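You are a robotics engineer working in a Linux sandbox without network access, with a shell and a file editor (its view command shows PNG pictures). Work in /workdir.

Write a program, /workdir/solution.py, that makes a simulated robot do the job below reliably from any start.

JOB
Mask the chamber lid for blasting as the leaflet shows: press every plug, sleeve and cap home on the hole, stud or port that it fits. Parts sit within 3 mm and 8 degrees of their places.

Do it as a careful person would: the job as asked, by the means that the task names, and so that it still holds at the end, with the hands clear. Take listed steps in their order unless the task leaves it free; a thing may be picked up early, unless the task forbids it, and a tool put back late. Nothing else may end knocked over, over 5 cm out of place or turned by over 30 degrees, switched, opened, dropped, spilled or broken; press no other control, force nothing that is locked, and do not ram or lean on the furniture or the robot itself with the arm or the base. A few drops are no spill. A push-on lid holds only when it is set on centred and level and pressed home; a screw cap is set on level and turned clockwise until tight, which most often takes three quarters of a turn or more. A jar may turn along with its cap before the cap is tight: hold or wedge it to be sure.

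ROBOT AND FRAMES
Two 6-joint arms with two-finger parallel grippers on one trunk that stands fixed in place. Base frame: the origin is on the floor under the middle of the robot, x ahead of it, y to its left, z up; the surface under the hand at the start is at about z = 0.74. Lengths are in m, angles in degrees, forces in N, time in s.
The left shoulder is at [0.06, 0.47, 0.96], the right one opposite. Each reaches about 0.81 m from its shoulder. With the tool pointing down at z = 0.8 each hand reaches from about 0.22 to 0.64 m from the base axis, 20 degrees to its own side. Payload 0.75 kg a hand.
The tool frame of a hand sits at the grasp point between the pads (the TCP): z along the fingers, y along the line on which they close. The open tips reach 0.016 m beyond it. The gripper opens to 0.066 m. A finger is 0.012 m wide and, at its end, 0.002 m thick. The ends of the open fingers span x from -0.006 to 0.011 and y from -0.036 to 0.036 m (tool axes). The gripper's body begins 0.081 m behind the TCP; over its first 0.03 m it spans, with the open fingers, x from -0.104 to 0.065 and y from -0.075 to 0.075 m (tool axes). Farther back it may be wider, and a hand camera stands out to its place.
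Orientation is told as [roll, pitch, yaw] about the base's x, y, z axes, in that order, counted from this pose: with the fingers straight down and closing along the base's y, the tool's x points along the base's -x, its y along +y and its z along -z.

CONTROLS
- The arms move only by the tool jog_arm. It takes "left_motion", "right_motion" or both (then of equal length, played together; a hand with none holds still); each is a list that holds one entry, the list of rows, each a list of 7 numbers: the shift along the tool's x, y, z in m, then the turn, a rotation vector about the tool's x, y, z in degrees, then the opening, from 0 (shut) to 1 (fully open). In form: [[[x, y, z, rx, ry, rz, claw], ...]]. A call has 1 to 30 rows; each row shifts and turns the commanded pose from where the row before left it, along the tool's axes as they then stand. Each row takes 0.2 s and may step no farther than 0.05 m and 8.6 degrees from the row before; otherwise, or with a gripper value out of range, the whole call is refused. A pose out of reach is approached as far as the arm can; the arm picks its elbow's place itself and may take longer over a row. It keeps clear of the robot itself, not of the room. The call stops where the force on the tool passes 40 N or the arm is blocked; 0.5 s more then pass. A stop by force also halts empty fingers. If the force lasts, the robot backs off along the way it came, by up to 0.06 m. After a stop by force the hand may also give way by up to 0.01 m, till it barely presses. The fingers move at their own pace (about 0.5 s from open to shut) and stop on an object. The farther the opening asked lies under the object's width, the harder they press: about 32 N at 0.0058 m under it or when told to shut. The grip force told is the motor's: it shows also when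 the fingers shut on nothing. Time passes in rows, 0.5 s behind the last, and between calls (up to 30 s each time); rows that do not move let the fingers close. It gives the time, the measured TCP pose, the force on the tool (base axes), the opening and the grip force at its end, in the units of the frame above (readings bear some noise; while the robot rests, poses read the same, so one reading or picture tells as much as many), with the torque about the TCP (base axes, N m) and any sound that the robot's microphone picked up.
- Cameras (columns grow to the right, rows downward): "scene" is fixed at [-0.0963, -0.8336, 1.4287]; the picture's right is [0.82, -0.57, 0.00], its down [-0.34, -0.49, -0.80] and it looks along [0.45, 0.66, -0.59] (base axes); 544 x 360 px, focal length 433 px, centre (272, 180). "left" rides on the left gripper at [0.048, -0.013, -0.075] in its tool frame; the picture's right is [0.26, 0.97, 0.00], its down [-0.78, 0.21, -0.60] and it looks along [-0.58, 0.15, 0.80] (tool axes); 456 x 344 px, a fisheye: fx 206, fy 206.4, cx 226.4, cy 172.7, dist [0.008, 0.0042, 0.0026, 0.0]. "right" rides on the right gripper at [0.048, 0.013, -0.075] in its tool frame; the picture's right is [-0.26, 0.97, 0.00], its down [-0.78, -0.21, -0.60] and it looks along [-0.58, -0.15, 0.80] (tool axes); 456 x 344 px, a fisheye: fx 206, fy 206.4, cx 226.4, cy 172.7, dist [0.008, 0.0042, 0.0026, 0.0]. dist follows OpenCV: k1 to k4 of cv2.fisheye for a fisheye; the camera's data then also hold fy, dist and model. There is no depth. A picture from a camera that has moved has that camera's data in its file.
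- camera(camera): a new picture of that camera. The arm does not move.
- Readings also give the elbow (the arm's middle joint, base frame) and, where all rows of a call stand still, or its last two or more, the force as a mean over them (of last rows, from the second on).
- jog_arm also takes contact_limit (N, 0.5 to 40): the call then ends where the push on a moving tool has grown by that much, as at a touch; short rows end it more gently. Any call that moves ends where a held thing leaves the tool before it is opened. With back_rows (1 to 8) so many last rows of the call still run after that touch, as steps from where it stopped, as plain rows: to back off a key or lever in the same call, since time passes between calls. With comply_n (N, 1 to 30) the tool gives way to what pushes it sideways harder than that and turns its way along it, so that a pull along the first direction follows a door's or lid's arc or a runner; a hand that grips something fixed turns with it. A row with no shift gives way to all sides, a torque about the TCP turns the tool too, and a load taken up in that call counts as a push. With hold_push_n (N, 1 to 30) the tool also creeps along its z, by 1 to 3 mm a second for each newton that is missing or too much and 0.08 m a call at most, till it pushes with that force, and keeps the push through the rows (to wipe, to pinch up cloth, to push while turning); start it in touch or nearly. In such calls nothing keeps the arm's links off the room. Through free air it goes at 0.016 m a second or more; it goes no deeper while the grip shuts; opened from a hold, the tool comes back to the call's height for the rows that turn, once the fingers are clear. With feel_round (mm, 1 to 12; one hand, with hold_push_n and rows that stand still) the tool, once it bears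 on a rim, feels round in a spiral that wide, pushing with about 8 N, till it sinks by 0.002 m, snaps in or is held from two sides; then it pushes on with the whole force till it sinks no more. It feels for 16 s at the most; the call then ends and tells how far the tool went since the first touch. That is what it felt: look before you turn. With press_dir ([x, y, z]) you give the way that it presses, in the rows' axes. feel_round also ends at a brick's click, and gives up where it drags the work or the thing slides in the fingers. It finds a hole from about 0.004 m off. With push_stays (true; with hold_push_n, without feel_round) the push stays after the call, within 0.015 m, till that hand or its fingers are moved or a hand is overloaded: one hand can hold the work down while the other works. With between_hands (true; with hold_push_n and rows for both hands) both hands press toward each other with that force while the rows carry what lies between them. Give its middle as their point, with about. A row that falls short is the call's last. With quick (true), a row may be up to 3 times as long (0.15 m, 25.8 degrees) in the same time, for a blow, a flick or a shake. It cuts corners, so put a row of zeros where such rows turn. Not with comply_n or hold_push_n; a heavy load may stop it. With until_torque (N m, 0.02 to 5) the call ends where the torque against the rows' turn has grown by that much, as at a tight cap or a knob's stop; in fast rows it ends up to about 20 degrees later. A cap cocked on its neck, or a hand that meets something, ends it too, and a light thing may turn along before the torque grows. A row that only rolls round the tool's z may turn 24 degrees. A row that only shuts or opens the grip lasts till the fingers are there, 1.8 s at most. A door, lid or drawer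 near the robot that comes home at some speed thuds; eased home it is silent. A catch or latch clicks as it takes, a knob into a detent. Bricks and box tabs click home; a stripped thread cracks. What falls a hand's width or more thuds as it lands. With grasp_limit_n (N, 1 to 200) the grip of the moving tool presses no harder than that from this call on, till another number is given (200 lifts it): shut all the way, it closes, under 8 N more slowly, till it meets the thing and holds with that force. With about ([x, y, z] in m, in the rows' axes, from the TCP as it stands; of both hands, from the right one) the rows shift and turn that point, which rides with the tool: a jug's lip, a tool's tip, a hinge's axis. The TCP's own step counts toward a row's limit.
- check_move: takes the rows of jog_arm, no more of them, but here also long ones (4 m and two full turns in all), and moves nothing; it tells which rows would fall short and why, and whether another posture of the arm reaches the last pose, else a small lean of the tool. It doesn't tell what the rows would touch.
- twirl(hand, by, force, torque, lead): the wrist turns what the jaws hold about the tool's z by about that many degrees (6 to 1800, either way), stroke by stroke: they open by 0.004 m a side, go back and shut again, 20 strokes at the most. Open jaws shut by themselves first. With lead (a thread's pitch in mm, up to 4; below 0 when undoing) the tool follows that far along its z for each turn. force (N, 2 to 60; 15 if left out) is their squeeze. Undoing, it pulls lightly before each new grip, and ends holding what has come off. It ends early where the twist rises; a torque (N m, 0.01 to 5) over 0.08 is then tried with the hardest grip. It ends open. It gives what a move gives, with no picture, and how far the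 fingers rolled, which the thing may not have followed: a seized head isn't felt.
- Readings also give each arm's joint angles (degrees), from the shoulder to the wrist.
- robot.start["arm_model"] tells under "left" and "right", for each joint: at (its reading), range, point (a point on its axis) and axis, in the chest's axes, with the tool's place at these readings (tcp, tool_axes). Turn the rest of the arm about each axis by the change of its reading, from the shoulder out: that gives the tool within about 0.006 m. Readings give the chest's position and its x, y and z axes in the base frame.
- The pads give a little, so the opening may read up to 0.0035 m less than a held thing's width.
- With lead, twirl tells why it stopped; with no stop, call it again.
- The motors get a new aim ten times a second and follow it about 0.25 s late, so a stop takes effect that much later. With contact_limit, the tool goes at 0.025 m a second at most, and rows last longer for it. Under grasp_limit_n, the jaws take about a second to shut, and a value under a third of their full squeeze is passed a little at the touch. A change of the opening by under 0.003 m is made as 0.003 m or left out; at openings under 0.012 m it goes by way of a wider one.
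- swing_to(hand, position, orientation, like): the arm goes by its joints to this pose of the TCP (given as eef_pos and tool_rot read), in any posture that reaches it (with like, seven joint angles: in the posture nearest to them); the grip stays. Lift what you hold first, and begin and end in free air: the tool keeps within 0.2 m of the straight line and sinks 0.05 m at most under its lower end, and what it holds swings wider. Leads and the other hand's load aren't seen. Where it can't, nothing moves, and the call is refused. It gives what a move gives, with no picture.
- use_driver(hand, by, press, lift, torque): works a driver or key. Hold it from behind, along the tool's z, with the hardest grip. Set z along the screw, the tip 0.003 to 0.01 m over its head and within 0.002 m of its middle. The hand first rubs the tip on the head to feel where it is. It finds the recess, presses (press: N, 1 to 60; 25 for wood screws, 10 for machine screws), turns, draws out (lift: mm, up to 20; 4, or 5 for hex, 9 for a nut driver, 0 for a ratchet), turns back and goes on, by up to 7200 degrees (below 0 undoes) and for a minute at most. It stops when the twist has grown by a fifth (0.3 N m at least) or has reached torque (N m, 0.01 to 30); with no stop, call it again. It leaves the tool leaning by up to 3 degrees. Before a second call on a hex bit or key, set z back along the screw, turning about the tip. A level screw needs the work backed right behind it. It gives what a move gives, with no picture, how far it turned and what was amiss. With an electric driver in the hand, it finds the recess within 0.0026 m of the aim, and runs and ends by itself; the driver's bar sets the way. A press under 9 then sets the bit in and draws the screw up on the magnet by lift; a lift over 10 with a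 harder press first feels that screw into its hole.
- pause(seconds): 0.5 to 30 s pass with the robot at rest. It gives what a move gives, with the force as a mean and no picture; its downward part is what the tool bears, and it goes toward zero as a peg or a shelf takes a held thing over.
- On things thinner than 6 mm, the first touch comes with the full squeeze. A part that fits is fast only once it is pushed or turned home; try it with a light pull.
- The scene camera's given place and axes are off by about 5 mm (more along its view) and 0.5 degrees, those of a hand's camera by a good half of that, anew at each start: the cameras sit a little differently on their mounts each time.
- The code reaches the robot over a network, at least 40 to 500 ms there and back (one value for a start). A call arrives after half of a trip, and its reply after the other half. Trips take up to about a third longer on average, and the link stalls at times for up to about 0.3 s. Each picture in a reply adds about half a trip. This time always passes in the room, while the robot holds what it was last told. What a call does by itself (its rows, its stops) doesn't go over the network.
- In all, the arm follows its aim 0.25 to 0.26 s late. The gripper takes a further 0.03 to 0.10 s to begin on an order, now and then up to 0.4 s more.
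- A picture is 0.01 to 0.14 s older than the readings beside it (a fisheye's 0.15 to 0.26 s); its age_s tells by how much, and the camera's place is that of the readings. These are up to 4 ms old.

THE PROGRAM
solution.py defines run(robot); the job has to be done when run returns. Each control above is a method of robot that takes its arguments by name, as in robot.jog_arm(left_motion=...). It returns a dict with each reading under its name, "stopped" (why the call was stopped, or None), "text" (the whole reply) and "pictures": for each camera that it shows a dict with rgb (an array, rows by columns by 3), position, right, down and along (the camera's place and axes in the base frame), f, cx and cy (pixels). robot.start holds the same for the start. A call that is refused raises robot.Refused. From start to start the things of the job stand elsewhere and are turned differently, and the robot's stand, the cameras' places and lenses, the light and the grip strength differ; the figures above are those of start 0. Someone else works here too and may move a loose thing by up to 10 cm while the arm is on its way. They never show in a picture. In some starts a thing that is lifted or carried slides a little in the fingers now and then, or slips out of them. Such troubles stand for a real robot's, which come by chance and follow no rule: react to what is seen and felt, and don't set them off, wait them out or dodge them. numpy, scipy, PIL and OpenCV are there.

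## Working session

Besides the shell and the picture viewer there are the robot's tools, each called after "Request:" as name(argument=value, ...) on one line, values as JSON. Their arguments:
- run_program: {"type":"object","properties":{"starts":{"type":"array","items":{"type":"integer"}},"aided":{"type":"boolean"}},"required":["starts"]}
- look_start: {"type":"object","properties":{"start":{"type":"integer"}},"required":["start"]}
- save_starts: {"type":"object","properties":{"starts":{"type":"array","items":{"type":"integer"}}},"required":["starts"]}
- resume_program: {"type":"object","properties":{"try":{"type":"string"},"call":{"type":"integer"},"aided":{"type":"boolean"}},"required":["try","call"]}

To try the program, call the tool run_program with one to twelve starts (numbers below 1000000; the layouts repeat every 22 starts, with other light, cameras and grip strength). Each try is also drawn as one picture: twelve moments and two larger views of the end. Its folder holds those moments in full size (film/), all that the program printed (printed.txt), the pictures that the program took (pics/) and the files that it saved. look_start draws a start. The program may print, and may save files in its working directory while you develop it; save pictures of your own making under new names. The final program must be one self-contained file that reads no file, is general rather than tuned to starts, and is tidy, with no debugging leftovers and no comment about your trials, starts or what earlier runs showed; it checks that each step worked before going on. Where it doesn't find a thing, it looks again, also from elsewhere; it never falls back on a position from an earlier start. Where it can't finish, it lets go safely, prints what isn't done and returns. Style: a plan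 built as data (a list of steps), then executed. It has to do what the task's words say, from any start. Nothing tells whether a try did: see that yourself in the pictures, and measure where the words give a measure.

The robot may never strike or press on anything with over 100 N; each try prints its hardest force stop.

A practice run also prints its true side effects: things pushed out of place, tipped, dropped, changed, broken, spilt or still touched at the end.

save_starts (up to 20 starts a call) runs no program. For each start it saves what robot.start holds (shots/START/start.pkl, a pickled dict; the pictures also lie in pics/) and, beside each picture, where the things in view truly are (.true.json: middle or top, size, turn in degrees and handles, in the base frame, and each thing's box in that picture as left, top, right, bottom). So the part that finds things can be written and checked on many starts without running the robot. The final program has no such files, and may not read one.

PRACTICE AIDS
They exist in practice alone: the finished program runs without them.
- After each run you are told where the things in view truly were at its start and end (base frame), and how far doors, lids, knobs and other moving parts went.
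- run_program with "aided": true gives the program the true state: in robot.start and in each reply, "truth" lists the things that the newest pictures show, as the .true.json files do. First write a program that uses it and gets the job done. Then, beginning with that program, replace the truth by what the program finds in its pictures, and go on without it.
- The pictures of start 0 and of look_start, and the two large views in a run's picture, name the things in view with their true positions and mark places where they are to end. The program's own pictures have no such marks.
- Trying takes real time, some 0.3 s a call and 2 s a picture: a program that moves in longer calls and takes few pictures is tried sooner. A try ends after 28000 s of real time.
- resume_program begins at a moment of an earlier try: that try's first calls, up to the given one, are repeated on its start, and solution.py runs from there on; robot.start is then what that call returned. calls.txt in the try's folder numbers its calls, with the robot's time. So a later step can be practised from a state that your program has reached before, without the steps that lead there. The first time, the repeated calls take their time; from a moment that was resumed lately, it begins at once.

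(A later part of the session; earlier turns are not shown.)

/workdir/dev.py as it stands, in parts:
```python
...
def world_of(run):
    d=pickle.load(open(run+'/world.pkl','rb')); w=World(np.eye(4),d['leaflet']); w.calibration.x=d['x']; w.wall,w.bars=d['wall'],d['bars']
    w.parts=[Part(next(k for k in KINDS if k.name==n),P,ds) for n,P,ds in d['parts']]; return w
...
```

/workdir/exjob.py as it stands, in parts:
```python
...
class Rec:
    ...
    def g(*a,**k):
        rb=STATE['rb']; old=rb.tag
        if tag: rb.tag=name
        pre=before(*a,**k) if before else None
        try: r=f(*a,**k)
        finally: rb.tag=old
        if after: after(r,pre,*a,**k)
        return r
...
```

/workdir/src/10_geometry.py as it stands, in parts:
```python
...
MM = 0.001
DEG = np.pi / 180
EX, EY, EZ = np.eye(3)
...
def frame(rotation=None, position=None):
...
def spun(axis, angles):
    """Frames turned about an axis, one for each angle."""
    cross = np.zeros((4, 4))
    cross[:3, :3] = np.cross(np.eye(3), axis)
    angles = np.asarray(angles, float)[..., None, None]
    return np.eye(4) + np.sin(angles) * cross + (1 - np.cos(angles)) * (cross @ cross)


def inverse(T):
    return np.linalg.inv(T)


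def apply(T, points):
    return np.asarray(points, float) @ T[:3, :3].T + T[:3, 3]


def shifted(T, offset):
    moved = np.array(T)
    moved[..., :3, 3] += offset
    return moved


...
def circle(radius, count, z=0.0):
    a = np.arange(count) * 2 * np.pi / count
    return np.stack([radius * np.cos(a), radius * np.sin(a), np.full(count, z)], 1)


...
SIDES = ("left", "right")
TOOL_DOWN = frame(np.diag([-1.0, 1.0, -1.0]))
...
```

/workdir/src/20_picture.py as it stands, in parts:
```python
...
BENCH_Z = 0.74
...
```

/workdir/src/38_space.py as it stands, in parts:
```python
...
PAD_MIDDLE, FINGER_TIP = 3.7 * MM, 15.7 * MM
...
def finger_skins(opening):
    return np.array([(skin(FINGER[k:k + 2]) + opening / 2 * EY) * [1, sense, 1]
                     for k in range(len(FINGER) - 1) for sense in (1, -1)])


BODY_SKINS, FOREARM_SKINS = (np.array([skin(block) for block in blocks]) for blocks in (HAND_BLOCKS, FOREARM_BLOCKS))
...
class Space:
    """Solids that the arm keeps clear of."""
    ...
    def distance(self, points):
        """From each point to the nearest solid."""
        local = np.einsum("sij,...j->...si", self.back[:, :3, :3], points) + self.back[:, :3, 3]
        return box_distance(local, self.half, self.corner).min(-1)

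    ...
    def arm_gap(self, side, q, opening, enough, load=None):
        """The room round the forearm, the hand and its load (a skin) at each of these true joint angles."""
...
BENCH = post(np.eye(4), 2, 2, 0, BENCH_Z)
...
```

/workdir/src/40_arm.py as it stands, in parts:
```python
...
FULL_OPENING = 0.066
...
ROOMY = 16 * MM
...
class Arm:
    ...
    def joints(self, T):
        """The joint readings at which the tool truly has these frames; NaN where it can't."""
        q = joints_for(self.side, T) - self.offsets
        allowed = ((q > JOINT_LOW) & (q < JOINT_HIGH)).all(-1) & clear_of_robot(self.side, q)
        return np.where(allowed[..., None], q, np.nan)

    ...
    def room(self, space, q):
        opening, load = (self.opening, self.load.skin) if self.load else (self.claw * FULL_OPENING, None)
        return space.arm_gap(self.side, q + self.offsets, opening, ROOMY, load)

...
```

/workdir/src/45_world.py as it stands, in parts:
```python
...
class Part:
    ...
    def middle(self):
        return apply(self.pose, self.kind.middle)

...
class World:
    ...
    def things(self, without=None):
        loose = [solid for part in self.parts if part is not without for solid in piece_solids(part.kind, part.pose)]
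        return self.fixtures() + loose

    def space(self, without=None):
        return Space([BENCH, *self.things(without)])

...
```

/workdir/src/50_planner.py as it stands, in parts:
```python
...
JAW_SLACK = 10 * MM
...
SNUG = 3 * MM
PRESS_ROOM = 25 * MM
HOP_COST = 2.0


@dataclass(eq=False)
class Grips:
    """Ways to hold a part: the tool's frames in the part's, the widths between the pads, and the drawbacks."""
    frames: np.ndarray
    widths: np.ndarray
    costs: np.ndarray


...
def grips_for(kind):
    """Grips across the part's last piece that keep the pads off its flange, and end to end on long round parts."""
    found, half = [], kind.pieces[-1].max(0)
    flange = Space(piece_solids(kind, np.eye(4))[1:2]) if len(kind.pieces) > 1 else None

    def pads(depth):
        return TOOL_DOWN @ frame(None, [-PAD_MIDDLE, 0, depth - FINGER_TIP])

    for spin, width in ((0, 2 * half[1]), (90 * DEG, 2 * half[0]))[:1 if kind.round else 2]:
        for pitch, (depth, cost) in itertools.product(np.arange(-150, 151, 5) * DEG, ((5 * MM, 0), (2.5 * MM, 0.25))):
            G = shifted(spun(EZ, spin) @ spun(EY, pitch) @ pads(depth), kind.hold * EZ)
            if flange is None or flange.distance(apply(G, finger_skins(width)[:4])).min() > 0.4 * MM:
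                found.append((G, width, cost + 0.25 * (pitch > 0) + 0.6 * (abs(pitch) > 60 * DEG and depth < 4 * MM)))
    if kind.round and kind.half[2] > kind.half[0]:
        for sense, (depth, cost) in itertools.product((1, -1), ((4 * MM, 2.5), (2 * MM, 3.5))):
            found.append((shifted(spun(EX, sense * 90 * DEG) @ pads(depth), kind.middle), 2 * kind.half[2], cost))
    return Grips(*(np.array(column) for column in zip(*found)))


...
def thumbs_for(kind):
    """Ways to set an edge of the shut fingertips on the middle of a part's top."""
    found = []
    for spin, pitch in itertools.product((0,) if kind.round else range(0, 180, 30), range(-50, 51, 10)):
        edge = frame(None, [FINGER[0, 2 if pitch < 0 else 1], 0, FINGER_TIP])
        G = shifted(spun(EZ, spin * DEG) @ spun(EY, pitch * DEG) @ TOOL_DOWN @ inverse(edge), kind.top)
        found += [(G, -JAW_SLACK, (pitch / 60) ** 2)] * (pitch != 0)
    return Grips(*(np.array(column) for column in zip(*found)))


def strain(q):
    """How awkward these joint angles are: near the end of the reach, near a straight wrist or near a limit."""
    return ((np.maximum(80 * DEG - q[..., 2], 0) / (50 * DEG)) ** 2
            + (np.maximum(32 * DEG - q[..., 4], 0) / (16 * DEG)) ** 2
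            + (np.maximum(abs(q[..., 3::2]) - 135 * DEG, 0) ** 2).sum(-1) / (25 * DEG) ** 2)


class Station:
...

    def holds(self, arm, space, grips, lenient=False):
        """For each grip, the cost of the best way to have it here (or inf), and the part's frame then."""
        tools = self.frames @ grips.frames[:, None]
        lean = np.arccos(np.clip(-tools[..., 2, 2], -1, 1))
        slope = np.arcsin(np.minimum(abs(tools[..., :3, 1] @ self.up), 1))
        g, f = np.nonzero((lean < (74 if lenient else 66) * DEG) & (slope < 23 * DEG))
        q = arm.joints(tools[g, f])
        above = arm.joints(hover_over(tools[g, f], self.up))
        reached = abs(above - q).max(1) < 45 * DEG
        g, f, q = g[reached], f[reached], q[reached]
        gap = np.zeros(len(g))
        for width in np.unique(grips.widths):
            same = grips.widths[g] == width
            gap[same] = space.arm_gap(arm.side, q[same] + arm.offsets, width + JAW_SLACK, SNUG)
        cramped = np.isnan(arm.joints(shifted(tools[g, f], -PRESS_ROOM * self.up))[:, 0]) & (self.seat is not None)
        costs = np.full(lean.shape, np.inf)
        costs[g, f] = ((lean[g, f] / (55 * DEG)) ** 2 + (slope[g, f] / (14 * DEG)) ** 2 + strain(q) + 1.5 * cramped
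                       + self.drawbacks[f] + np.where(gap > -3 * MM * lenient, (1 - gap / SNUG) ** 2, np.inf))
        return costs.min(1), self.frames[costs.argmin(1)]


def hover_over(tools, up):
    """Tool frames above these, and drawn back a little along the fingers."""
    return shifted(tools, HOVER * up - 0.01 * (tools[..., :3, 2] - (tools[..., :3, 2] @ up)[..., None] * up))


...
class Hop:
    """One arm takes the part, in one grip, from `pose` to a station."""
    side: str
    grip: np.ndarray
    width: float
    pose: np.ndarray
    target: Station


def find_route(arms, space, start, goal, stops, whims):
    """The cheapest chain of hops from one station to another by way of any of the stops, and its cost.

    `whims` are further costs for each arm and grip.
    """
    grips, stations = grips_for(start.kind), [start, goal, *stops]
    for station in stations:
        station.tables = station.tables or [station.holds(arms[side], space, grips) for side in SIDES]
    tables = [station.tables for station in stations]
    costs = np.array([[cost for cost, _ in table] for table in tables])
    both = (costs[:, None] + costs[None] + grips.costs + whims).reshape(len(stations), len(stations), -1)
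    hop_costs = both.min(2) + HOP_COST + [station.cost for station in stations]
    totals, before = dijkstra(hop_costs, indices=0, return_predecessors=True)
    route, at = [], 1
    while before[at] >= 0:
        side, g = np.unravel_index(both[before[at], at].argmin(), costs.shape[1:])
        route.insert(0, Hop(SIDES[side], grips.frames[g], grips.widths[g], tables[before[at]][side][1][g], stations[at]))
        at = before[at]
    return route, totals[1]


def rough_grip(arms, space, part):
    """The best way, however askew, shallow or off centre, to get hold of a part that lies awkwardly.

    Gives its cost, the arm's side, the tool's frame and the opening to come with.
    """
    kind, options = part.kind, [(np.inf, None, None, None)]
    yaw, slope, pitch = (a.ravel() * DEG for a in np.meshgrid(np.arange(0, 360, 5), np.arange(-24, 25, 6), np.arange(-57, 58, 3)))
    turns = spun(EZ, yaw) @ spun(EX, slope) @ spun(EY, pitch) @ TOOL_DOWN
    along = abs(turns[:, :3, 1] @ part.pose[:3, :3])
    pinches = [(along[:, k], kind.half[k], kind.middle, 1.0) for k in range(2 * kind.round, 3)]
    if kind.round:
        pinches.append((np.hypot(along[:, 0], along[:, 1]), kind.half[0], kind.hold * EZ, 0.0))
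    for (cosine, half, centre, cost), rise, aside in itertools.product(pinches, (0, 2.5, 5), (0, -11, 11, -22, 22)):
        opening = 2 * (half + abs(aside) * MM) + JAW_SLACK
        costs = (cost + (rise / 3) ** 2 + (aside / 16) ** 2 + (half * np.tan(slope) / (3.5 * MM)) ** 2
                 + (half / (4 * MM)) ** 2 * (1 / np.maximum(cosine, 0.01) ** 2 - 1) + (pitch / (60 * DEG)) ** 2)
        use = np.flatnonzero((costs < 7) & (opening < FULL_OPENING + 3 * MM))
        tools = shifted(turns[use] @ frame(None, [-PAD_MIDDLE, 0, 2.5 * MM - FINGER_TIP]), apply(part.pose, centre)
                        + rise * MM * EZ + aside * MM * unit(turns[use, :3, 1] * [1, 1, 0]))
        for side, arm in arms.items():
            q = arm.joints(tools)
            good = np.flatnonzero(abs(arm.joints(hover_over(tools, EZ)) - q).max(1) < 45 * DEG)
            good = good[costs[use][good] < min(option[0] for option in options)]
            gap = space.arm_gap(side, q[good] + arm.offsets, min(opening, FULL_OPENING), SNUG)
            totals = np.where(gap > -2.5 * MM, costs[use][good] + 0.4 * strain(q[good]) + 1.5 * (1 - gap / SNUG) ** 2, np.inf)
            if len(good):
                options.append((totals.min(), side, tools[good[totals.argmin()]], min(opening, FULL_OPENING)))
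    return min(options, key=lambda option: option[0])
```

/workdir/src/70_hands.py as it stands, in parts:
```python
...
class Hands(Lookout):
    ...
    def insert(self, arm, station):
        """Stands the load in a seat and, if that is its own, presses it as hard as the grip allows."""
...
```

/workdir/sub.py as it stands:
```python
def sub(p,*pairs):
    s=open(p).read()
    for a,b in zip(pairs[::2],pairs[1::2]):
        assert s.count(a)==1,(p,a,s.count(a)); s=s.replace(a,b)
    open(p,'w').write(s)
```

```bash
cd /workdir && cat > e1.py <<'E'
from sub import sub
sub('src/50_planner.py',
'''    """Ways to hold a part: the tool's frames in the part's, the widths between the pads, and the drawbacks."""
    frames: np.ndarray
    widths: np.ndarray
    costs: np.ndarray
''','''    """Ways to hold a part: the tool's frames in the part's, and the drawbacks.

    `openings` are those that the jaws come and go with, on the bench and at a seat.
    """
    frames: np.ndarray
    openings: np.ndarray
    costs: np.ndarray


def openings_for(kind, grip, width):
    """On the bench the jaws must clear all of the part, at a seat only the width that they hold."""
    whole = 2 * abs(apply(inverse(grip), kind.points)[:, 1]).max() + 6 * MM
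    return np.round([max(whole, width + JAW_SLACK), width + JAW_SLACK], 4)
''',
'''        for pitch, (depth, cost) in itertools.product(np.arange(-150, 151, 5) * DEG, ((5 * MM, 0), (2.5 * MM, 0.25))):
            G = shifted(spun(EZ, spin) @ spun(EY, pitch) @ pads(depth), kind.hold * EZ)
            if flange is None or flange.distance(apply(G, finger_skins(width)[:4])).min() > 0.4 * MM:
                found.append((G, width, cost + 0.25 * (pitch > 0) + 0.6 * (abs(pitch) > 60 * DEG and depth < 4 * MM)))
''','''        for pitch, (depth, rise, cost) in itertools.product(np.arange(-150, 151, 5) * DEG, styles):
            G = shifted(spun(EZ, spin) @ spun(EY, pitch) @ pads(depth), (kind.hold + rise) * EZ)
            if flange is None or flange.distance(apply(G, finger_skins(width)[:4])).min() > margin:
                cost += 0.25 * (pitch > 0) + 0.6 * (abs(pitch) > 60 * DEG and depth < 4 * MM)
                found.append((G, openings_for(kind, G, width), cost))
''',
'''
    def pads(depth):
''','''    styles = [(5 * MM, 0, 0), (2.5 * MM, 0, 0.25)] + [(4 * MM, 3 * MM, 0.4)] * (not kind.round)
    margin = (0.4 if kind.round else 1.5) * MM

    def pads(depth):
''',
'''            found.append((shifted(spun(EX, sense * 90 * DEG) @ pads(depth), kind.middle), 2 * kind.half[2], cost))
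''','''            G = shifted(spun(EX, sense * 90 * DEG) @ pads(depth), kind.middle)
            found.append((G, openings_for(kind, G, 2 * kind.half[2]), cost))
''',
'[(G, -JAW_SLACK, (pitch / 60) ** 2)]','[(G, (0.0, 0.0), (pitch / 60) ** 2)]',
'''        gap = np.zeros(len(g))
        for width in np.unique(grips.widths):
            same = grips.widths[g] == width
            gap[same] = space.arm_gap(arm.side, q[same] + arm.offsets, width + JAW_SLACK, SNUG)
''','''        gap, openings = np.zeros(len(g)), self.openings(grips)[g]
        for opening in np.unique(openings):
            same = openings == opening
            gap[same] = space.arm_gap(arm.side, q[same] + arm.offsets, opening, SNUG)
''',
'''    def holds(self, arm''','''    def openings(self, grips):
        return grips.openings[:, 1 if self.seat else 0]

    def holds(self, arm''',
'''    width: float
''','''    opening: float
''',
'''        route.insert(0, Hop(SIDES[side], grips.frames[g], grips.widths[g], tables[before[at]][side][1][g], stations[at]))
''','''        source = stations[before[at]]
        route.insert(0, Hop(SIDES[side], grips.frames[g], source.openings(grips)[g], source.tables[side][1][g], stations[at]))
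''',
'''    tables = [station.tables for station in stations]
    costs = np.array([[cost for cost, _ in table] for table in tables])
''','''    costs = np.array([[cost for cost, _ in station.tables] for station in stations])
''',
'''def rough_grip(''','''def tool_turns(slope, step):
    """Turns of the tool on a grid, with the line of the jaws sloping by up to so many degrees; slopes; pitches."""
    grid = np.meshgrid(np.arange(0, 360, 5 * step), np.arange(-slope, slope + 1, 6), np.arange(-57, 58, 3 * step))
    yaw, slope, pitch = (angles.ravel() * DEG for angles in grid)
    return spun(EZ, yaw) @ spun(EX, slope) @ spun(EY, pitch) @ TOOL_DOWN, slope, pitch


def rough_grip(''',
'''    yaw, slope, pitch = (a.ravel() * DEG for a in np.meshgrid(np.arange(0, 360, 5), np.arange(-24, 25, 6), np.arange(-57, 58, 3)))
    turns = spun(EZ, yaw) @ spun(EX, slope) @ spun(EY, pitch) @ TOOL_DOWN
''','''    turns, slope, pitch = tool_turns(24, 1)
''')
open('src/50_planner.py','a').write('''

def headroom(arms, space, place):
    """The most room that a hand can have with its fingertips at a place."""
    tools = shifted(tool_turns(12, 2)[0] @ frame(None, [-PAD_MIDDLE, 0, -FINGER_TIP]), place)
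    gaps = [-0.03]
    for side, arm in arms.items():
        q = arm.joints(tools)
        gaps += list(space.arm_gap(side, q[np.isfinite(q[:, 0])] + arm.offsets, 0.03, 6 * MM))
    return max(gaps)


def best_shove(arms, space, part, chance):
    """The best stroke of the lower fingertip that shoves a part to where a hand has more room.

    Gives its cost, the arm's side, the tool's frame at the start and the shift from there.
    """
    options, points = [(np.inf, None, None, None)], apply(part.pose, part.kind.points)
    tall, turns = 2 * (part.middle[2] - BENCH_Z), tool_turns(48, 1)[0]
    tips = finger_skins(FULL_OPENING)[:4].reshape(-1, 3)
    fingers = Space([BENCH]), space
    ways = [way for way in circle(1, 16) if space.distance(points + 2 * MM * EZ + 0.6 * SHOVE * way).min() > 0]
    lacks = [(6 * MM - headroom(arms, space, part.middle + SHOVE * way + 2 * MM * EZ)) / (2.5 * MM) for way in ways]
    for side, arm in arms.items():
        over = shifted(turns, part.middle - (turns[:, :3, :3] @ tips[::5].T)[np.arange(len(turns)), :,
                                                                            (turns[:, 2, :3] @ tips[::5].T).argmin(1)])
        q = arm.joints(shifted(over, tall / 2 * EZ))
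        good = np.flatnonzero(np.isfinite(q[:, 0]))
        good = good[np.argsort(-space.arm_gap(side, q[good] + arm.offsets, FULL_OPENING, ROOMY))[:400]]
        skins = tips @ turns[good, :3, :3].swapaxes(1, 2)
        toes = skins[..., 2].min(1)
        for (lack, way), (level, cost) in itertools.product(zip(lacks, ways), ((0.5, 0), (0.68, 1), (0.82, 3))):
            low = skins[..., 2] < toes[:, None] + (1 - level) * tall
            centres = (skins * low[..., None]).sum(1) / low.sum(1)[:, None]
            ahead = np.where(low, (skins - centres[:, None]) @ way, 0).max(1)
            back = ahead + ((part.middle - points) @ way).max() + 1.5 * MM
            places = part.middle - back[:, None] * way - centres
            places[:, 2] = BENCH_Z + level * tall - toes
            tools = shifted(turns[good], places)
            path = np.array([hover_over(tools, EZ), tools, shifted(tools, SHOVE / 2 * way), shifted(tools, SHOVE * way)])
            q = arm.joints(path)
            use = np.flatnonzero(np.ptp(q, axis=0).max(1) < 45 * DEG)
            if not len(use) or lack + cost > min(option[0] for option in options):
                continue
            gap = np.min([space.arm_gap(side, at[use] + arm.offsets, FULL_OPENING, SNUG) for at in q[1:]], 0)
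            totals = (lack + cost + chance() + 1.5 * (1 - gap / SNUG) ** 2 + 0.2 * strain(q[1, use])
                      + 0.3 * (ahead[use] / ((1 - level) * tall)) ** 2 + np.where(gap > -3.5 * MM, 0, np.inf))
            k = totals.argmin()
            print('   ',side,np.round(way[:2],1),level,'lack %.1f total %.1f gap %.1f ahead %.1f'%(lack,totals[k],gap[k]/MM,ahead[use][k]/MM),'max gap %.1f'%(gap.max()/MM))
            options.append((totals.min(), side, tools[use[k]], SHOVE * way))
    return min(options, key=lambda option: option[0])
''')
sub('src/50_planner.py','HOP_COST = 2.0\n','HOP_COST = 2.0\nSHOVE = 45 * MM\n')
E
python e1.py; cat > t32.py <<'E'
from dev import *
class FA(Arm):
    def __init__(s,side,cal): s.side,s.calibration=side,cal
for run,col,X in (('runs/022_start11','blue',114),('runs/022_start18','yellow',138),('runs/022_start19','blue',99),('runs/021_start10','blue',117)):
    w=world_of(run); W=w.lid; arms={h:FA(h,w.calibration) for h in SIDES}
    p=[p for p in w.parts if p.kind.colour==col and abs(apply(inverse(W),p.middle)[0]/MM-X)<3][0]; t=time.time()
    c,s,T,d=best_shove(arms,w.space(p),p,lambda:0)
    print(run,'%.1f'%c,s,s and (np.round(d/MM),'lean %d slope %d'%(np.arccos(-T[2,2])/DEG,np.arcsin(T[2,1])/DEG)),'%.0fs'%(time.time()-t))
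E
python t32.py
```

```text
runs/022_start11 inf None None 2s
    right [1. 0.] 0.5 lack 14.4 total inf gap -18.2 ahead 12.5 max gap -16.7
    right [1. 0.] 0.68 lack 14.4 total inf gap -15.3 ahead 12.6 max gap -13.4
    right [1. 0.] 0.82 lack 14.4 total inf gap -12.5 ahead 8.6 max gap -10.9
    right [0.9 0.4] 0.5 lack 14.4 total inf gap -18.2 ahead 14.8 max gap -16.7
    right [0.9 0.4] 0.68 lack 14.4 total inf gap -15.0 ahead 14.2 max gap -13.4
    right [0.9 0.4] 0.82 lack 14.4 total inf gap -22.4 ahead 10.0 max gap -10.9
    right [0.7 0.7] 0.5 lack 14.4 total inf gap -16.4 ahead 15.4 max gap -16.4
    right [0.7 0.7] 0.68 lack 14.4 total inf gap -13.1 ahead 13.9 max gap -13.1
    right [0.7 0.7] 0.82 lack 14.4 total inf gap -20.9 ahead 11.7 max gap -10.9
    right [0.4 0.9] 0.5 lack 14.4 total inf gap -12.9 ahead 13.6 max gap -12.9
    right [0.4 0.9] 0.68 lack 14.4 total inf gap -10.8 ahead 11.6 max gap -10.8
    right [0.4 0.9] 0.82 lack 14.4 total inf gap -20.3 ahead 11.9 max gap -11.0
    right [0. 1.] 0.5 lack 6.4 total inf gap -15.0 ahead 11.4 max gap -13.1
    right [0. 1.] 0.68 lack 6.4 total inf gap -8.4 ahead 6.6 max gap -8.4
    right [0. 1.] 0.82 lack 6.4 total inf gap -8.5 ahead 4.1 max gap -4.9
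    right [-0.4  0.9] 0.5 lack 4.3 total inf gap -10.6 ahead 8.0 max gap -10.2
    right [-0.4  0.9] 0.68 lack 4.3 total inf gap -12.0 ahead 6.3 max gap -7.1
    right [-0.4  0.9] 0.82 lack 4.3 total inf gap -7.5 ahead 2.7 max gap -5.4
    right [-0.7  0.7] 0.5 lack 6.1 total inf gap -13.6 ahead 6.1 max gap -7.8
    right [-0.7  0.7] 0.68 lack 6.1 total inf gap -12.3 ahead 4.4 max gap -5.6
    right [-0.7  0.7] 0.82 lack 6.1 total inf gap -9.4 ahead 2.8 max gap -5.3
    right [-0.9  0.4] 0.68 lack 7.3 total inf gap -25.9 ahead 8.3 max gap -15.4
    right [-0.9  0.4] 0.82 lack 7.3 total inf gap -9.0 ahead 3.8 max gap -8.4
    right [-0. -1.] 0.68 lack 4.0 total inf gap -21.4 ahead 5.1 max gap -20.4
    right [-0. -1.] 0.82 lack 4.0 total inf gap -7.1 ahead 6.0 max gap -7.1
    right [ 0.4 -0.9] 0.5 lack 6.4 total inf gap -20.3 ahead 13.7 max gap -11.4
    right [ 0.4 -0.9] 0.68 lack 6.4 total inf gap -9.6 ahead 8.3 max gap -8.4
    right [ 0.4 -0.9] 0.82 lack 6.4 total inf gap -6.8 ahead 2.9 max gap -6.5
    right [ 0.7 -0.7] 0.5 lack 7.2 total inf gap -15.4 ahead 7.0 max gap -10.3
    right [ 0.7 -0.7] 0.68 lack 7.2 total inf gap -11.9 ahead 5.5 max gap -6.0
    right [ 0.7 -0.7] 0.82 lack 7.2 total inf gap -6.9 ahead 2.9 max gap -5.3
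    right [ 0.9 -0.4] 0.5 lack 8.6 total inf gap -15.5 ahead 8.7 max gap -15.5
    right [ 0.9 -0.4] 0.68 lack 8.6 total inf gap -15.6 ahead 8.1 max gap -9.4
    right [ 0.9 -0.4] 0.82 lack 8.6 total inf gap -11.0 ahead 4.3 max gap -8.1
runs/022_start18 inf None None 4s
    left [1. 0.] 0.5 lack 6.3 total inf gap -18.8 ahead 8.5 max gap -15.7
    left [1. 0.] 0.68 lack 6.3 total inf gap -16.8 ahead 6.9 max gap -14.4
    left [1. 0.] 0.82 lack 6.3 total inf gap -14.7 ahead 2.8 max gap -13.1
    left [0.9 0.4] 0.5 lack 2.7 total inf gap -16.6 ahead 7.3 max gap -14.4
    left [0.9 0.4] 0.68 lack 2.7 total inf gap -18.3 ahead 8.1 max gap -12.8
    left [0.9 0.4] 0.82 lack 2.7 total inf gap -15.0 ahead 6.4 max gap -10.4
    left [0.7 0.7] 0.5 lack 0.9 total inf gap -17.7 ahead 20.5 max gap -11.4
    left [0.7 0.7] 0.68 lack 0.9 total inf gap -15.4 ahead 18.1 max gap -9.3
    left [0.7 0.7] 0.82 lack 0.9 total inf gap -16.5 ahead 17.3 max gap -7.4
    left [0.4 0.9] 0.5 lack 1.0 total inf gap -22.5 ahead 25.5 max gap -11.1
    left [0.4 0.9] 0.68 lack 1.0 total inf gap -12.3 ahead 8.4 max gap -9.1
    left [0.4 0.9] 0.82 lack 1.0 total inf gap -10.6 ahead 9.5 max gap -6.7
    left [0. 1.] 0.5 lack 3.7 total inf gap -11.3 ahead 11.4 max gap -11.3
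    left [0. 1.] 0.68 lack 3.7 total inf gap -14.3 ahead 10.3 max gap -8.7
    left [0. 1.] 0.82 lack 3.7 total inf gap -13.2 ahead 10.0 max gap -5.8
    left [-0.4  0.9] 0.68 lack 6.4 total inf gap -17.7 ahead 11.6 max gap -9.7
    left [-0.4  0.9] 0.82 lack 6.4 total inf gap -12.6 ahead 4.4 max gap -8.1
    left [-0.4 -0.9] 0.5 lack 7.0 total inf gap -12.7 ahead 10.9 max gap -10.5
    left [-0.4 -0.9] 0.68 lack 7.0 total inf gap -12.7 ahead 9.3 max gap -9.4
    left [-0.4 -0.9] 0.82 lack 7.0 total inf gap -12.6 ahead 7.5 max gap -8.0
    left [-0. -1.] 0.5 lack 6.6 total inf gap -19.1 ahead 12.1 max gap -7.8
    left [-0. -1.] 0.68 lack 6.6 total inf gap -19.4 ahead 10.2 max gap -9.2
    left [-0. -1.] 0.82 lack 6.6 total inf gap -15.5 ahead 9.8 max gap -7.9
    left [ 0.4 -0.9] 0.5 lack 6.0 total inf gap -19.2 ahead 14.1 max gap -11.2
    left [ 0.4 -0.9] 0.68 lack 6.0 total inf gap -21.0 ahead 32.6 max gap -11.8
    left [ 0.4 -0.9] 0.82 lack 6.0 total inf gap -18.9 ahead 10.3 max gap -10.3
    left [ 0.7 -0.7] 0.5 lack 7.1 total inf gap -18.8 ahead 13.8 max gap -15.3
    left [ 0.7 -0.7] 0.68 lack 7.1 total inf gap -16.6 ahead 11.3 max gap -12.5
    left [ 0.7 -0.7] 0.82 lack 7.1 total inf gap -20.7 ahead 14.2 max gap -13.0
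    left [ 0.9 -0.4] 0.5 lack 11.1 total inf gap -19.8 ahead 12.1 max gap -16.3
    left [ 0.9 -0.4] 0.68 lack 11.1 total inf gap -17.4 ahead 9.8 max gap -15.4
    left [ 0.9 -0.4] 0.82 lack 11.1 total inf gap -18.9 ahead 25.4 max gap -13.4
    right [1. 0.] 0.5 lack 6.3 total inf gap -19.5 ahead 28.4 max gap -19.1
    right [1. 0.] 0.68 lack 6.3 total inf gap -20.2 ahead 7.4 max gap -19.8
    right [1. 0.] 0.82 lack 6.3 total inf gap -19.4 ahead 3.6 max gap -19.3
    right [0.4 0.9] 0.5 lack 1.0 total inf gap -19.3 ahead 34.1 max gap -19.1
    right [0.4 0.9] 0.68 lack 1.0 total inf gap -21.3 ahead 24.8 max gap -21.3
    right [0.4 0.9] 0.82 lack 1.0 total inf gap -21.5 ahead 23.1 max gap -21.5
    right [0. 1.] 0.5 lack 3.7 total inf gap -21.5 ahead 51.9 max gap -18.5
    right [0. 1.] 0.68 lack 3.7 total inf gap -18.5 ahead 32.5 max gap -18.5
    right [0. 1.] 0.82 lack 3.7 total inf gap -20.5 ahead 3.8 max gap -18.2
    right [-0.4  0.9] 0.5 lack 6.4 total inf gap -20.6 ahead 62.7 max gap -20.5
    right [-0.4  0.9] 0.68 lack 6.4 total inf gap -21.4 ahead 7.4 max gap -17.3
    right [-0.4  0.9] 0.82 lack 6.4 total inf gap -21.9 ahead 3.3 max gap -14.6
    right [-0.4 -0.9] 0.82 lack 7.0 total inf gap -22.3 ahead 4.1 max gap -21.0
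    right [-0. -1.] 0.68 lack 6.6 total inf gap -22.7 ahead 4.2 max gap -20.8
    right [-0. -1.] 0.82 lack 6.6 total inf gap -21.3 ahead 2.5 max gap -16.5
    right [ 0.4 -0.9] 0.5 lack 6.0 total inf gap -26.3 ahead 4.9 max gap -20.1
    right [ 0.4 -0.9] 0.68 lack 6.0 total inf gap -28.8 ahead 3.1 max gap -16.4
    right [ 0.4 -0.9] 0.82 lack 6.0 total inf gap -17.3 ahead 8.3 max gap -14.2
    right [ 0.7 -0.7] 0.5 lack 7.1 total inf gap -22.3 ahead 9.7 max gap -18.3
    right [ 0.7 -0.7] 0.68 lack 7.1 total inf gap -20.0 ahead 7.7 max gap -17.4
    right [ 0.7 -0.7] 0.82 lack 7.1 total inf gap -18.7 ahead 4.9 max gap -15.2
    right [ 0.9 -0.4] 0.5 lack 11.1 total inf gap -19.4 ahead 46.8 max gap -19.1
    right [ 0.9 -0.4] 0.68 lack 11.1 total inf gap -23.9 ahead 3.6 max gap -19.7
    right [ 0.9 -0.4] 0.82 lack 11.1 total inf gap -19.7 ahead 2.0 max gap -17.5
runs/022_start19 inf None None 6s
    left [1. 0.] 0.5 lack 14.4 total inf gap -19.4 ahead 30.1 max gap -19.4
    left [1. 0.] 0.68 lack 14.4 total inf gap -19.1 ahead 27.9 max gap -18.8
    left [1. 0.] 0.82 lack 14.4 total inf gap -18.7 ahead 26.4 max gap -18.3
    left [0.9 0.4] 0.5 lack 14.4 total inf gap -21.5 ahead 35.2 max gap -19.1
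    left [0.9 0.4] 0.68 lack 14.4 total inf gap -20.1 ahead 34.1 max gap -18.8
    left [0.9 0.4] 0.82 lack 14.4 total inf gap -19.4 ahead 33.2 max gap -10.9
    left [0.7 0.7] 0.5 lack 1.5 total inf gap -12.0 ahead 12.6 max gap -7.0
    left [0.7 0.7] 0.68 lack 1.5 total inf gap -12.8 ahead 7.7 max gap -7.0
    left [0.7 0.7] 0.82 lack 1.5 total inf gap -5.9 ahead 4.8 max gap -5.4
    left [0.4 0.9] 0.5 lack 0.7 total inf gap -16.2 ahead 4.2 max gap -14.0
    left [0.4 0.9] 0.68 lack 0.7 total inf gap -9.5 ahead 13.3 max gap -9.2
    left [0.4 0.9] 0.82 lack 0.7 total inf gap -5.8 ahead 6.9 max gap -4.0
    left [0. 1.] 0.82 lack 1.1 total inf gap -16.1 ahead 9.7 max gap -16.1
    left [-1.  0.] 0.82 lack 8.8 total inf gap -16.6 ahead 4.1 max gap -14.7
    left [-0.9 -0.4] 0.5 lack 8.8 total inf gap -15.2 ahead 5.3 max gap -15.2
    left [-0.9 -0.4] 0.68 lack 8.8 total inf gap -17.0 ahead 3.3 max gap -11.6
    left [-0.9 -0.4] 0.82 lack 8.8 total inf gap -16.1 ahead 1.7 max gap -10.5
    left [-0.7 -0.7] 0.5 lack 6.6 total inf gap -12.5 ahead 6.1 max gap -9.2
    left [-0.7 -0.7] 0.68 lack 6.6 total inf gap -13.8 ahead 5.4 max gap -8.2
    left [-0.7 -0.7] 0.82 lack 6.6 total inf gap -14.9 ahead 3.2 max gap -9.3
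    left [-0.4 -0.9] 0.5 lack 3.9 total inf gap -16.7 ahead 35.2 max gap -10.2
    left [-0.4 -0.9] 0.68 lack 3.9 total inf gap -10.2 ahead 7.4 max gap -7.9
    left [-0.4 -0.9] 0.82 lack 3.9 total inf gap -21.6 ahead 34.2 max gap -5.0
    left [-0. -1.] 0.5 lack 2.0 total inf gap -20.3 ahead 31.7 max gap -14.6
    left [-0. -1.] 0.68 lack 2.0 total inf gap -18.8 ahead 27.9 max gap -12.5
    left [-0. -1.] 0.82 lack 2.0 total inf gap -20.2 ahead 26.4 max gap -12.6
    left [ 0.4 -0.9] 0.5 lack 5.0 total inf gap -20.9 ahead 25.2 max gap -20.5
    left [ 0.4 -0.9] 0.68 lack 5.0 total inf gap -20.9 ahead 24.8 max gap -20.9
    left [ 0.4 -0.9] 0.82 lack 5.0 total inf gap -19.2 ahead 23.1 max gap -19.2
    left [ 0.9 -0.4] 0.5 lack 14.4 total inf gap -19.5 ahead 35.9 max gap -18.8
    left [ 0.9 -0.4] 0.68 lack 14.4 total inf gap -18.8 ahead 24.0 max gap -18.8
    left [ 0.9 -0.4] 0.82 lack 14.4 total inf gap -20.3 ahead 20.8 max gap -19.4
    right [1. 0.] 0.5 lack 14.4 total inf gap -19.1 ahead 23.9 max gap -19.1
    right [1. 0.] 0.68 lack 14.4 total inf gap -18.7 ahead 21.3 max gap -18.7
    right [1. 0.] 0.82 lack 14.4 total inf gap -18.4 ahead 19.4 max gap -18.4
    right [0.4 0.9] 0.5 lack 0.7 total inf gap -22.7 ahead 29.5 max gap -21.3
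    right [0.4 0.9] 0.68 lack 0.7 total inf gap -22.1 ahead 26.8 max gap -22.1
    right [0.4 0.9] 0.82 lack 0.7 total inf gap -21.5 ahead 23.1 max gap -21.5
    right [0. 1.] 0.5 lack 1.1 total inf gap -23.4 ahead 48.6 max gap -19.2
    right [0. 1.] 0.68 lack 1.1 total inf gap -21.2 ahead 31.3 max gap -20.5
    right [0. 1.] 0.82 lack 1.1 total inf gap -21.7 ahead 30.0 max gap -19.1
    right [-0.4  0.9] 0.5 lack 3.7 total inf gap -18.5 ahead 5.5 max gap -16.6
    right [-0.4  0.9] 0.68 lack 3.7 total inf gap -17.3 ahead 4.1 max gap -14.7
    right [-0.4  0.9] 0.82 lack 3.7 total inf gap -19.0 ahead 2.2 max gap -14.4
    right [-0.7  0.7] 0.5 lack 5.8 total inf gap -14.7 ahead 3.9 max gap -12.7
    right [-0.7  0.7] 0.68 lack 5.8 total inf gap -14.8 ahead 3.4 max gap -11.0
    right [-0.7  0.7] 0.82 lack 5.8 total inf gap -13.3 ahead 2.2 max gap -9.8
    right [-0.9  0.4] 0.5 lack 8.4 total inf gap -13.3 ahead 5.2 max gap -13.3
    right [-0.9  0.4] 0.68 lack 8.4 total inf gap -12.8 ahead 3.6 max gap -12.5
    right [-0.9  0.4] 0.82 lack 8.4 total inf gap -16.6 ahead 1.7 max gap -12.6
    right [-1.  0.] 0.82 lack 8.8 total inf gap -13.5 ahead 2.6 max gap -13.1
    right [-0.9 -0.4] 0.82 lack 8.8 total inf gap -19.3 ahead 6.5 max gap -19.3
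    right [-0. -1.] 0.82 lack 2.0 total inf gap -22.2 ahead 6.8 max gap -22.2
    right [ 0.4 -0.9] 0.5 lack 5.0 total inf gap -18.9 ahead 5.4 max gap -18.7
    right [ 0.4 -0.9] 0.68 lack 5.0 total inf gap -17.3 ahead 8.6 max gap -17.2
    right [ 0.4 -0.9] 0.82 lack 5.0 total inf gap -21.1 ahead 5.4 max gap -14.1
    right [ 0.7 -0.7] 0.5 lack 6.9 total inf gap -19.9 ahead 62.9 max gap -12.6
    right [ 0.7 -0.7] 0.68 lack 6.9 total inf gap -13.9 ahead 4.2 max gap -12.8
    right [ 0.7 -0.7] 0.82 lack 6.9 total inf gap -14.3 ahead 2.6 max gap -9.7
    right [ 0.9 -0.4] 0.5 lack 14.4 total inf gap -19.9 ahead 60.3 max gap -18.4
    right [ 0.9 -0.4] 0.68 lack 14.4 total inf gap -19.2 ahead 30.5 max gap -12.2
    right [ 0.9 -0.4] 0.82 lack 14.4 total inf gap -11.5 ahead 1.9 max gap -11.5
runs/021_start10 inf None None 5s
```

```bash
cd /workdir && cat > e2.py <<'E'
s=open('src/50_planner.py').read()
i=s.index('def best_shove(')
s=s[:i]+'''def best_rake(arms, space, part, whim):
    """The best stroke of the lower fingertip that rakes a part to where a hand has more room.

    The tip starts behind the part or, failing that, on it. Gives the cost, the arm's side, the tool's frame
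    at the start and the shift from there.
    """
    options, points = [(np.inf, None, None, None)], apply(part.pose, part.kind.points)
    tall, turns = 2 * (part.middle[2] - BENCH_Z), tool_turns(54, 1)[0]
    toes = np.array([turns[:, :3, :3] @ [PAD_MIDDLE, sense * (FULL_OPENING / 2 + MM), FINGER_TIP] for sense in (1, -1)])
    toes = np.where(toes[0, :, 2:] < toes[1, :, 2:], *toes) - np.outer(abs(turns[:, 2, 0]), 3 * MM * EZ)
    on_top = shifted(turns, part.middle + 0.42 * tall * EZ - toes)
    ways = [way for way in circle(1, 16) if space.distance(points + 2 * MM * EZ + 0.6 * STROKE * way).min() > 0]
    lacks = [(6 * MM - headroom(arms, space, part.middle + STROKE * way + 2 * MM * EZ)) / (2.5 * MM) for way in ways]
    for side, arm in arms.items():
        q = arm.joints(on_top)
        good = np.flatnonzero(np.isfinite(q[:, 0]))
        tops = on_top[good[space.arm_gap(side, q[good] + arm.offsets, FULL_OPENING, SNUG) > -3 * MM]]
        tops = tops[::len(tops) // 300 + 1]
        for (lack, way), (back, down, cost) in itertools.product(zip(lacks, ways), RAKE_STARTS):
            tools = shifted(tops, -back * ((part.middle - points) @ way).max() * way - down * tall * EZ)
            q = arm.joints(np.array([hover_over(tools, EZ), *(shifted(tools, s * STROKE * way) for s in (0, 0.5, 1))]))
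            use = np.flatnonzero(np.ptp(q, axis=0).max(1) < 45 * DEG)
            if len(use) and lack + cost < min(option[0] for option in options):
                gap = np.min([space.arm_gap(side, at[use] + arm.offsets, FULL_OPENING, SNUG) for at in q[1:]], 0)
                totals = np.where(gap > -3 * MM, lack + cost + (1 - gap / SNUG) ** 2 + 0.2 * strain(q[1, use]), np.inf)
                if np.isfinite(totals.min()): print('   ',side,np.round(way[:2],1),back,'lack %.1f total %.1f gap %.1f'%(lack,totals.min(),gap[totals.argmin()]/MM),len(tops))
                options.append((totals.min() + whim(), side, tools[use[totals.argmin()]], STROKE * way))
    return min(options, key=lambda option: option[0])
'''
s=s.replace('SHOVE = 45 * MM\n','''STROKE = 45 * MM
# Where a raking fingertip starts: how far behind the part's middle and below its top, as shares; and the drawback.
RAKE_STARTS = ((1.6, 0.3, 0), (1.0, 0.15, 1), (0.5, 0.05, 2.5), (0, 0, 4))
''')
open('src/50_planner.py','w').write(s)
E
python e2.py; sed -i 's/best_shove/best_rake/' t32.py; python t32.py
```

```text
runs/022_start11 inf None None 2s
    right [-0.7 -0.7] 0 lack 2.1 total 10.0 gap -2.7 91
    right [-0.4 -0.9] 0.5 lack 0.8 total 7.1 gap -2.7 91
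    right [-0.4 -0.9] 0 lack 0.8 total 5.1 gap 2.6 91
runs/022_start18 5.1 right (array([-17., -42.,   0.]), 'lean 39 slope -24') 2s
    left [0.7 0.7] 0 lack 0.9 total 6.7 gap -0.9 53
    left [0.4 0.9] 0.5 lack 1.0 total 5.3 gap -0.8 53
    left [0.4 0.9] 0 lack 1.0 total 5.2 gap 2.7 53
runs/022_start19 5.2 left (array([17., 42.,  0.]), 'lean 53 slope -42') 3s
    left [0.7 0.7] 0 lack 1.5 total 8.2 gap -1.8 51
    left [0.4 0.9] 1.0 lack 0.7 total 5.4 gap -2.6 51
    left [0.4 0.9] 0.5 lack 0.7 total 5.3 gap -1.1 51
    left [0.4 0.9] 0 lack 0.7 total 4.9 gap 2.2 51
    left [0. 1.] 0.5 lack 1.1 total 7.1 gap -2.6 51
runs/021_start10 4.9 left (array([17., 42.,  0.]), 'lean 58 slope 42') 3s
```

```bash
cd /workdir && cat > t33.py <<'E'
from dev import *
class FA(Arm):
    def __init__(s,side,cal): s.side,s.calibration=side,cal
names='railend railend rail cam brk1 brk2 body wrist'.split()
run,col,X='runs/022_start11','blue',114
w=world_of(run); W=w.lid; arms={h:FA(h,w.calibration) for h in SIDES}
part=[p for p in w.parts if p.kind.colour==col and abs(apply(inverse(W),p.middle)[0]/MM-X)<3][0]; space=w.space(part); fx=[BENCH,*w.things(part)]
tall=2*(part.middle[2]-BENCH_Z); print(tall)
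yaw, slope, pitch = (a.ravel() * DEG for a in np.meshgrid(np.arange(0, 360, 2.5), np.arange(-66, 67, 3), np.arange(-57, 58, 2)))
fine=spun(EZ, yaw) @ spun(EX, slope) @ spun(EY, pitch) @ TOOL_DOWN
for turns in (tool_turns(54,1)[0],fine):
  toes = np.array([turns[:, :3, :3] @ [PAD_MIDDLE, sense * (FULL_OPENING / 2 + MM), FINGER_TIP] for sense in (1, -1)])
  toes = np.where(toes[0, :, 2:] < toes[1, :, 2:], *toes) - np.outer(abs(turns[:, 2, 0]), 3 * MM * EZ)
  T = shifted(turns, part.middle + 0.42 * tall * EZ - toes)
  for h,arm in arms.items():
    q=arm.joints(T); ok=np.flatnonzero(np.isfinite(q[:,0])); g=space.arm_gap(h,q[ok]+arm.offsets,FULL_OPENING,.01); o=np.argsort(-g)[:3]; print(h,len(ok),(g>-3*MM).sum())
    for i in o:
        t=T[ok[i]]; D=np.array([[Space([s]).distance(apply(t,b)).min() for s in fx] for b in BODY_SKINS]); oo=np.argsort(D.ravel())[:2]
        print('  gap %.1f lean %d slope %d'%(g[i]/MM,np.arccos(-t[2,2])/DEG,np.arcsin(t[2,1])/DEG),np.round(q[ok[i]]/DEG),'hover',np.round(arm.joints(hover_over(t,EZ))/DEG),[(names[k//len(fx)],(apply(inverse(W),fx[k%len(fx)][0][:3,3])/MM).round().tolist(),round(D.ravel()[k]/MM)) for k in oo])
E
python t33.py
```

```text
0.015010423889622926
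left 3999 32
  gap 1.6 lean 45 slope -36 [-35.  68.  38. -35.  36. -12.] hover [-34.  62.  44. -35.  37. -13.] [('cam', [38.0, -36.0, 8.0], 6), ('railend', [38.0, 36.0, 8.0], 8)]
  gap 0.3 lean 48 slope -42 [-32.  70.  36. -46.  40.  -5.] hover [-32.  64.  42. -46.  41.  -5.] [('cam', [38.0, 36.0, 8.0], 4), ('rail', [38.0, 36.0, 8.0], 9)]
  gap 0.2 lean 45 slope -36 [-34.  70.  35. -39.  41.  -6.] hover [-33.  64.  41. -39.  42.  -6.] [('cam', [38.0, 36.0, 8.0], 4), ('cam', [38.0, -36.0, 8.0], 9)]
right 1603 5
  gap -0.9 lean 60 slope -42 [ 34.  70.  44.  73.  34. 140.] hover [ 34.  63.  51.  73.  35. 140.] [('brk1', [0.0, 0.0, -18.0], 7), ('brk1', [6.0, -100.0, 16.0], 7)]
  gap -1.2 lean 64 slope -42 [ 34.  69.  48.  86.  34. 126.] hover [ 33.  63.  54.  85.  34. 126.] [('rail', [6.0, -100.0, 16.0], 3), ('brk1', [0.0, 0.0, -18.0], 3)]
  gap -2.1 lean 49 slope -29 [ 38.  70.  39.  43.  32. 165.] hover [ 37.  63.  46.  43.  32. 165.] [('brk1', [6.0, -100.0, 16.0], 2), ('brk1', [0.0, 0.0, -18.0], 7)]
left 31445 179
  gap 3.7 lean 44 slope -36 [-34.  70.  34. -37.  41. -10.] hover [-34.  64.  40. -37.  41. -10.] [('cam', [38.0, 36.0, 8.0], 8), ('cam', [38.0, -36.0, 8.0], 9)]
  gap 3.1 lean 44 slope -33 [-35.  69.  35. -34.  40.  -9.] hover [-34.  63.  41. -34.  41.  -9.] [('cam', [38.0, -36.0, 8.0], 7), ('cam', [38.0, 36.0, 8.0], 7)]
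  gap 2.7 lean 46 slope -36 [-34.  68.  39. -38.  37.  -8.] hover [-34.  62.  45. -37.  37.  -8.] [('cam', [38.0, -36.0, 8.0], 7), ('cam', [38.0, 36.0, 8.0], 7)]
right 13662 30
  gap -0.6 lean 57 slope -39 [ 35.  70.  43.  68.  34. 144.] hover [ 34.  63.  50.  68.  34. 144.] [('brk1', [6.0, -100.0, 16.0], 6), ('brk1', [0.0, 0.0, -18.0], 8)]
  gap -0.7 lean 62 slope -42 [ 34.  69.  46.  80.  34. 133.] hover [ 33.  63.  53.  79.  34. 133.] [('brk1', [0.0, 0.0, -18.0], 3), ('brk1', [0.0, 0.0, -31.0], 6)]
  gap -0.8 lean 63 slope -42 [ 34.  70.  47.  83.  35. 129.] hover [ 33.  63.  53.  82.  35. 129.] [('brk1', [0.0, 0.0, -18.0], 5), ('rail', [6.0, -100.0, 16.0], 5)]
```

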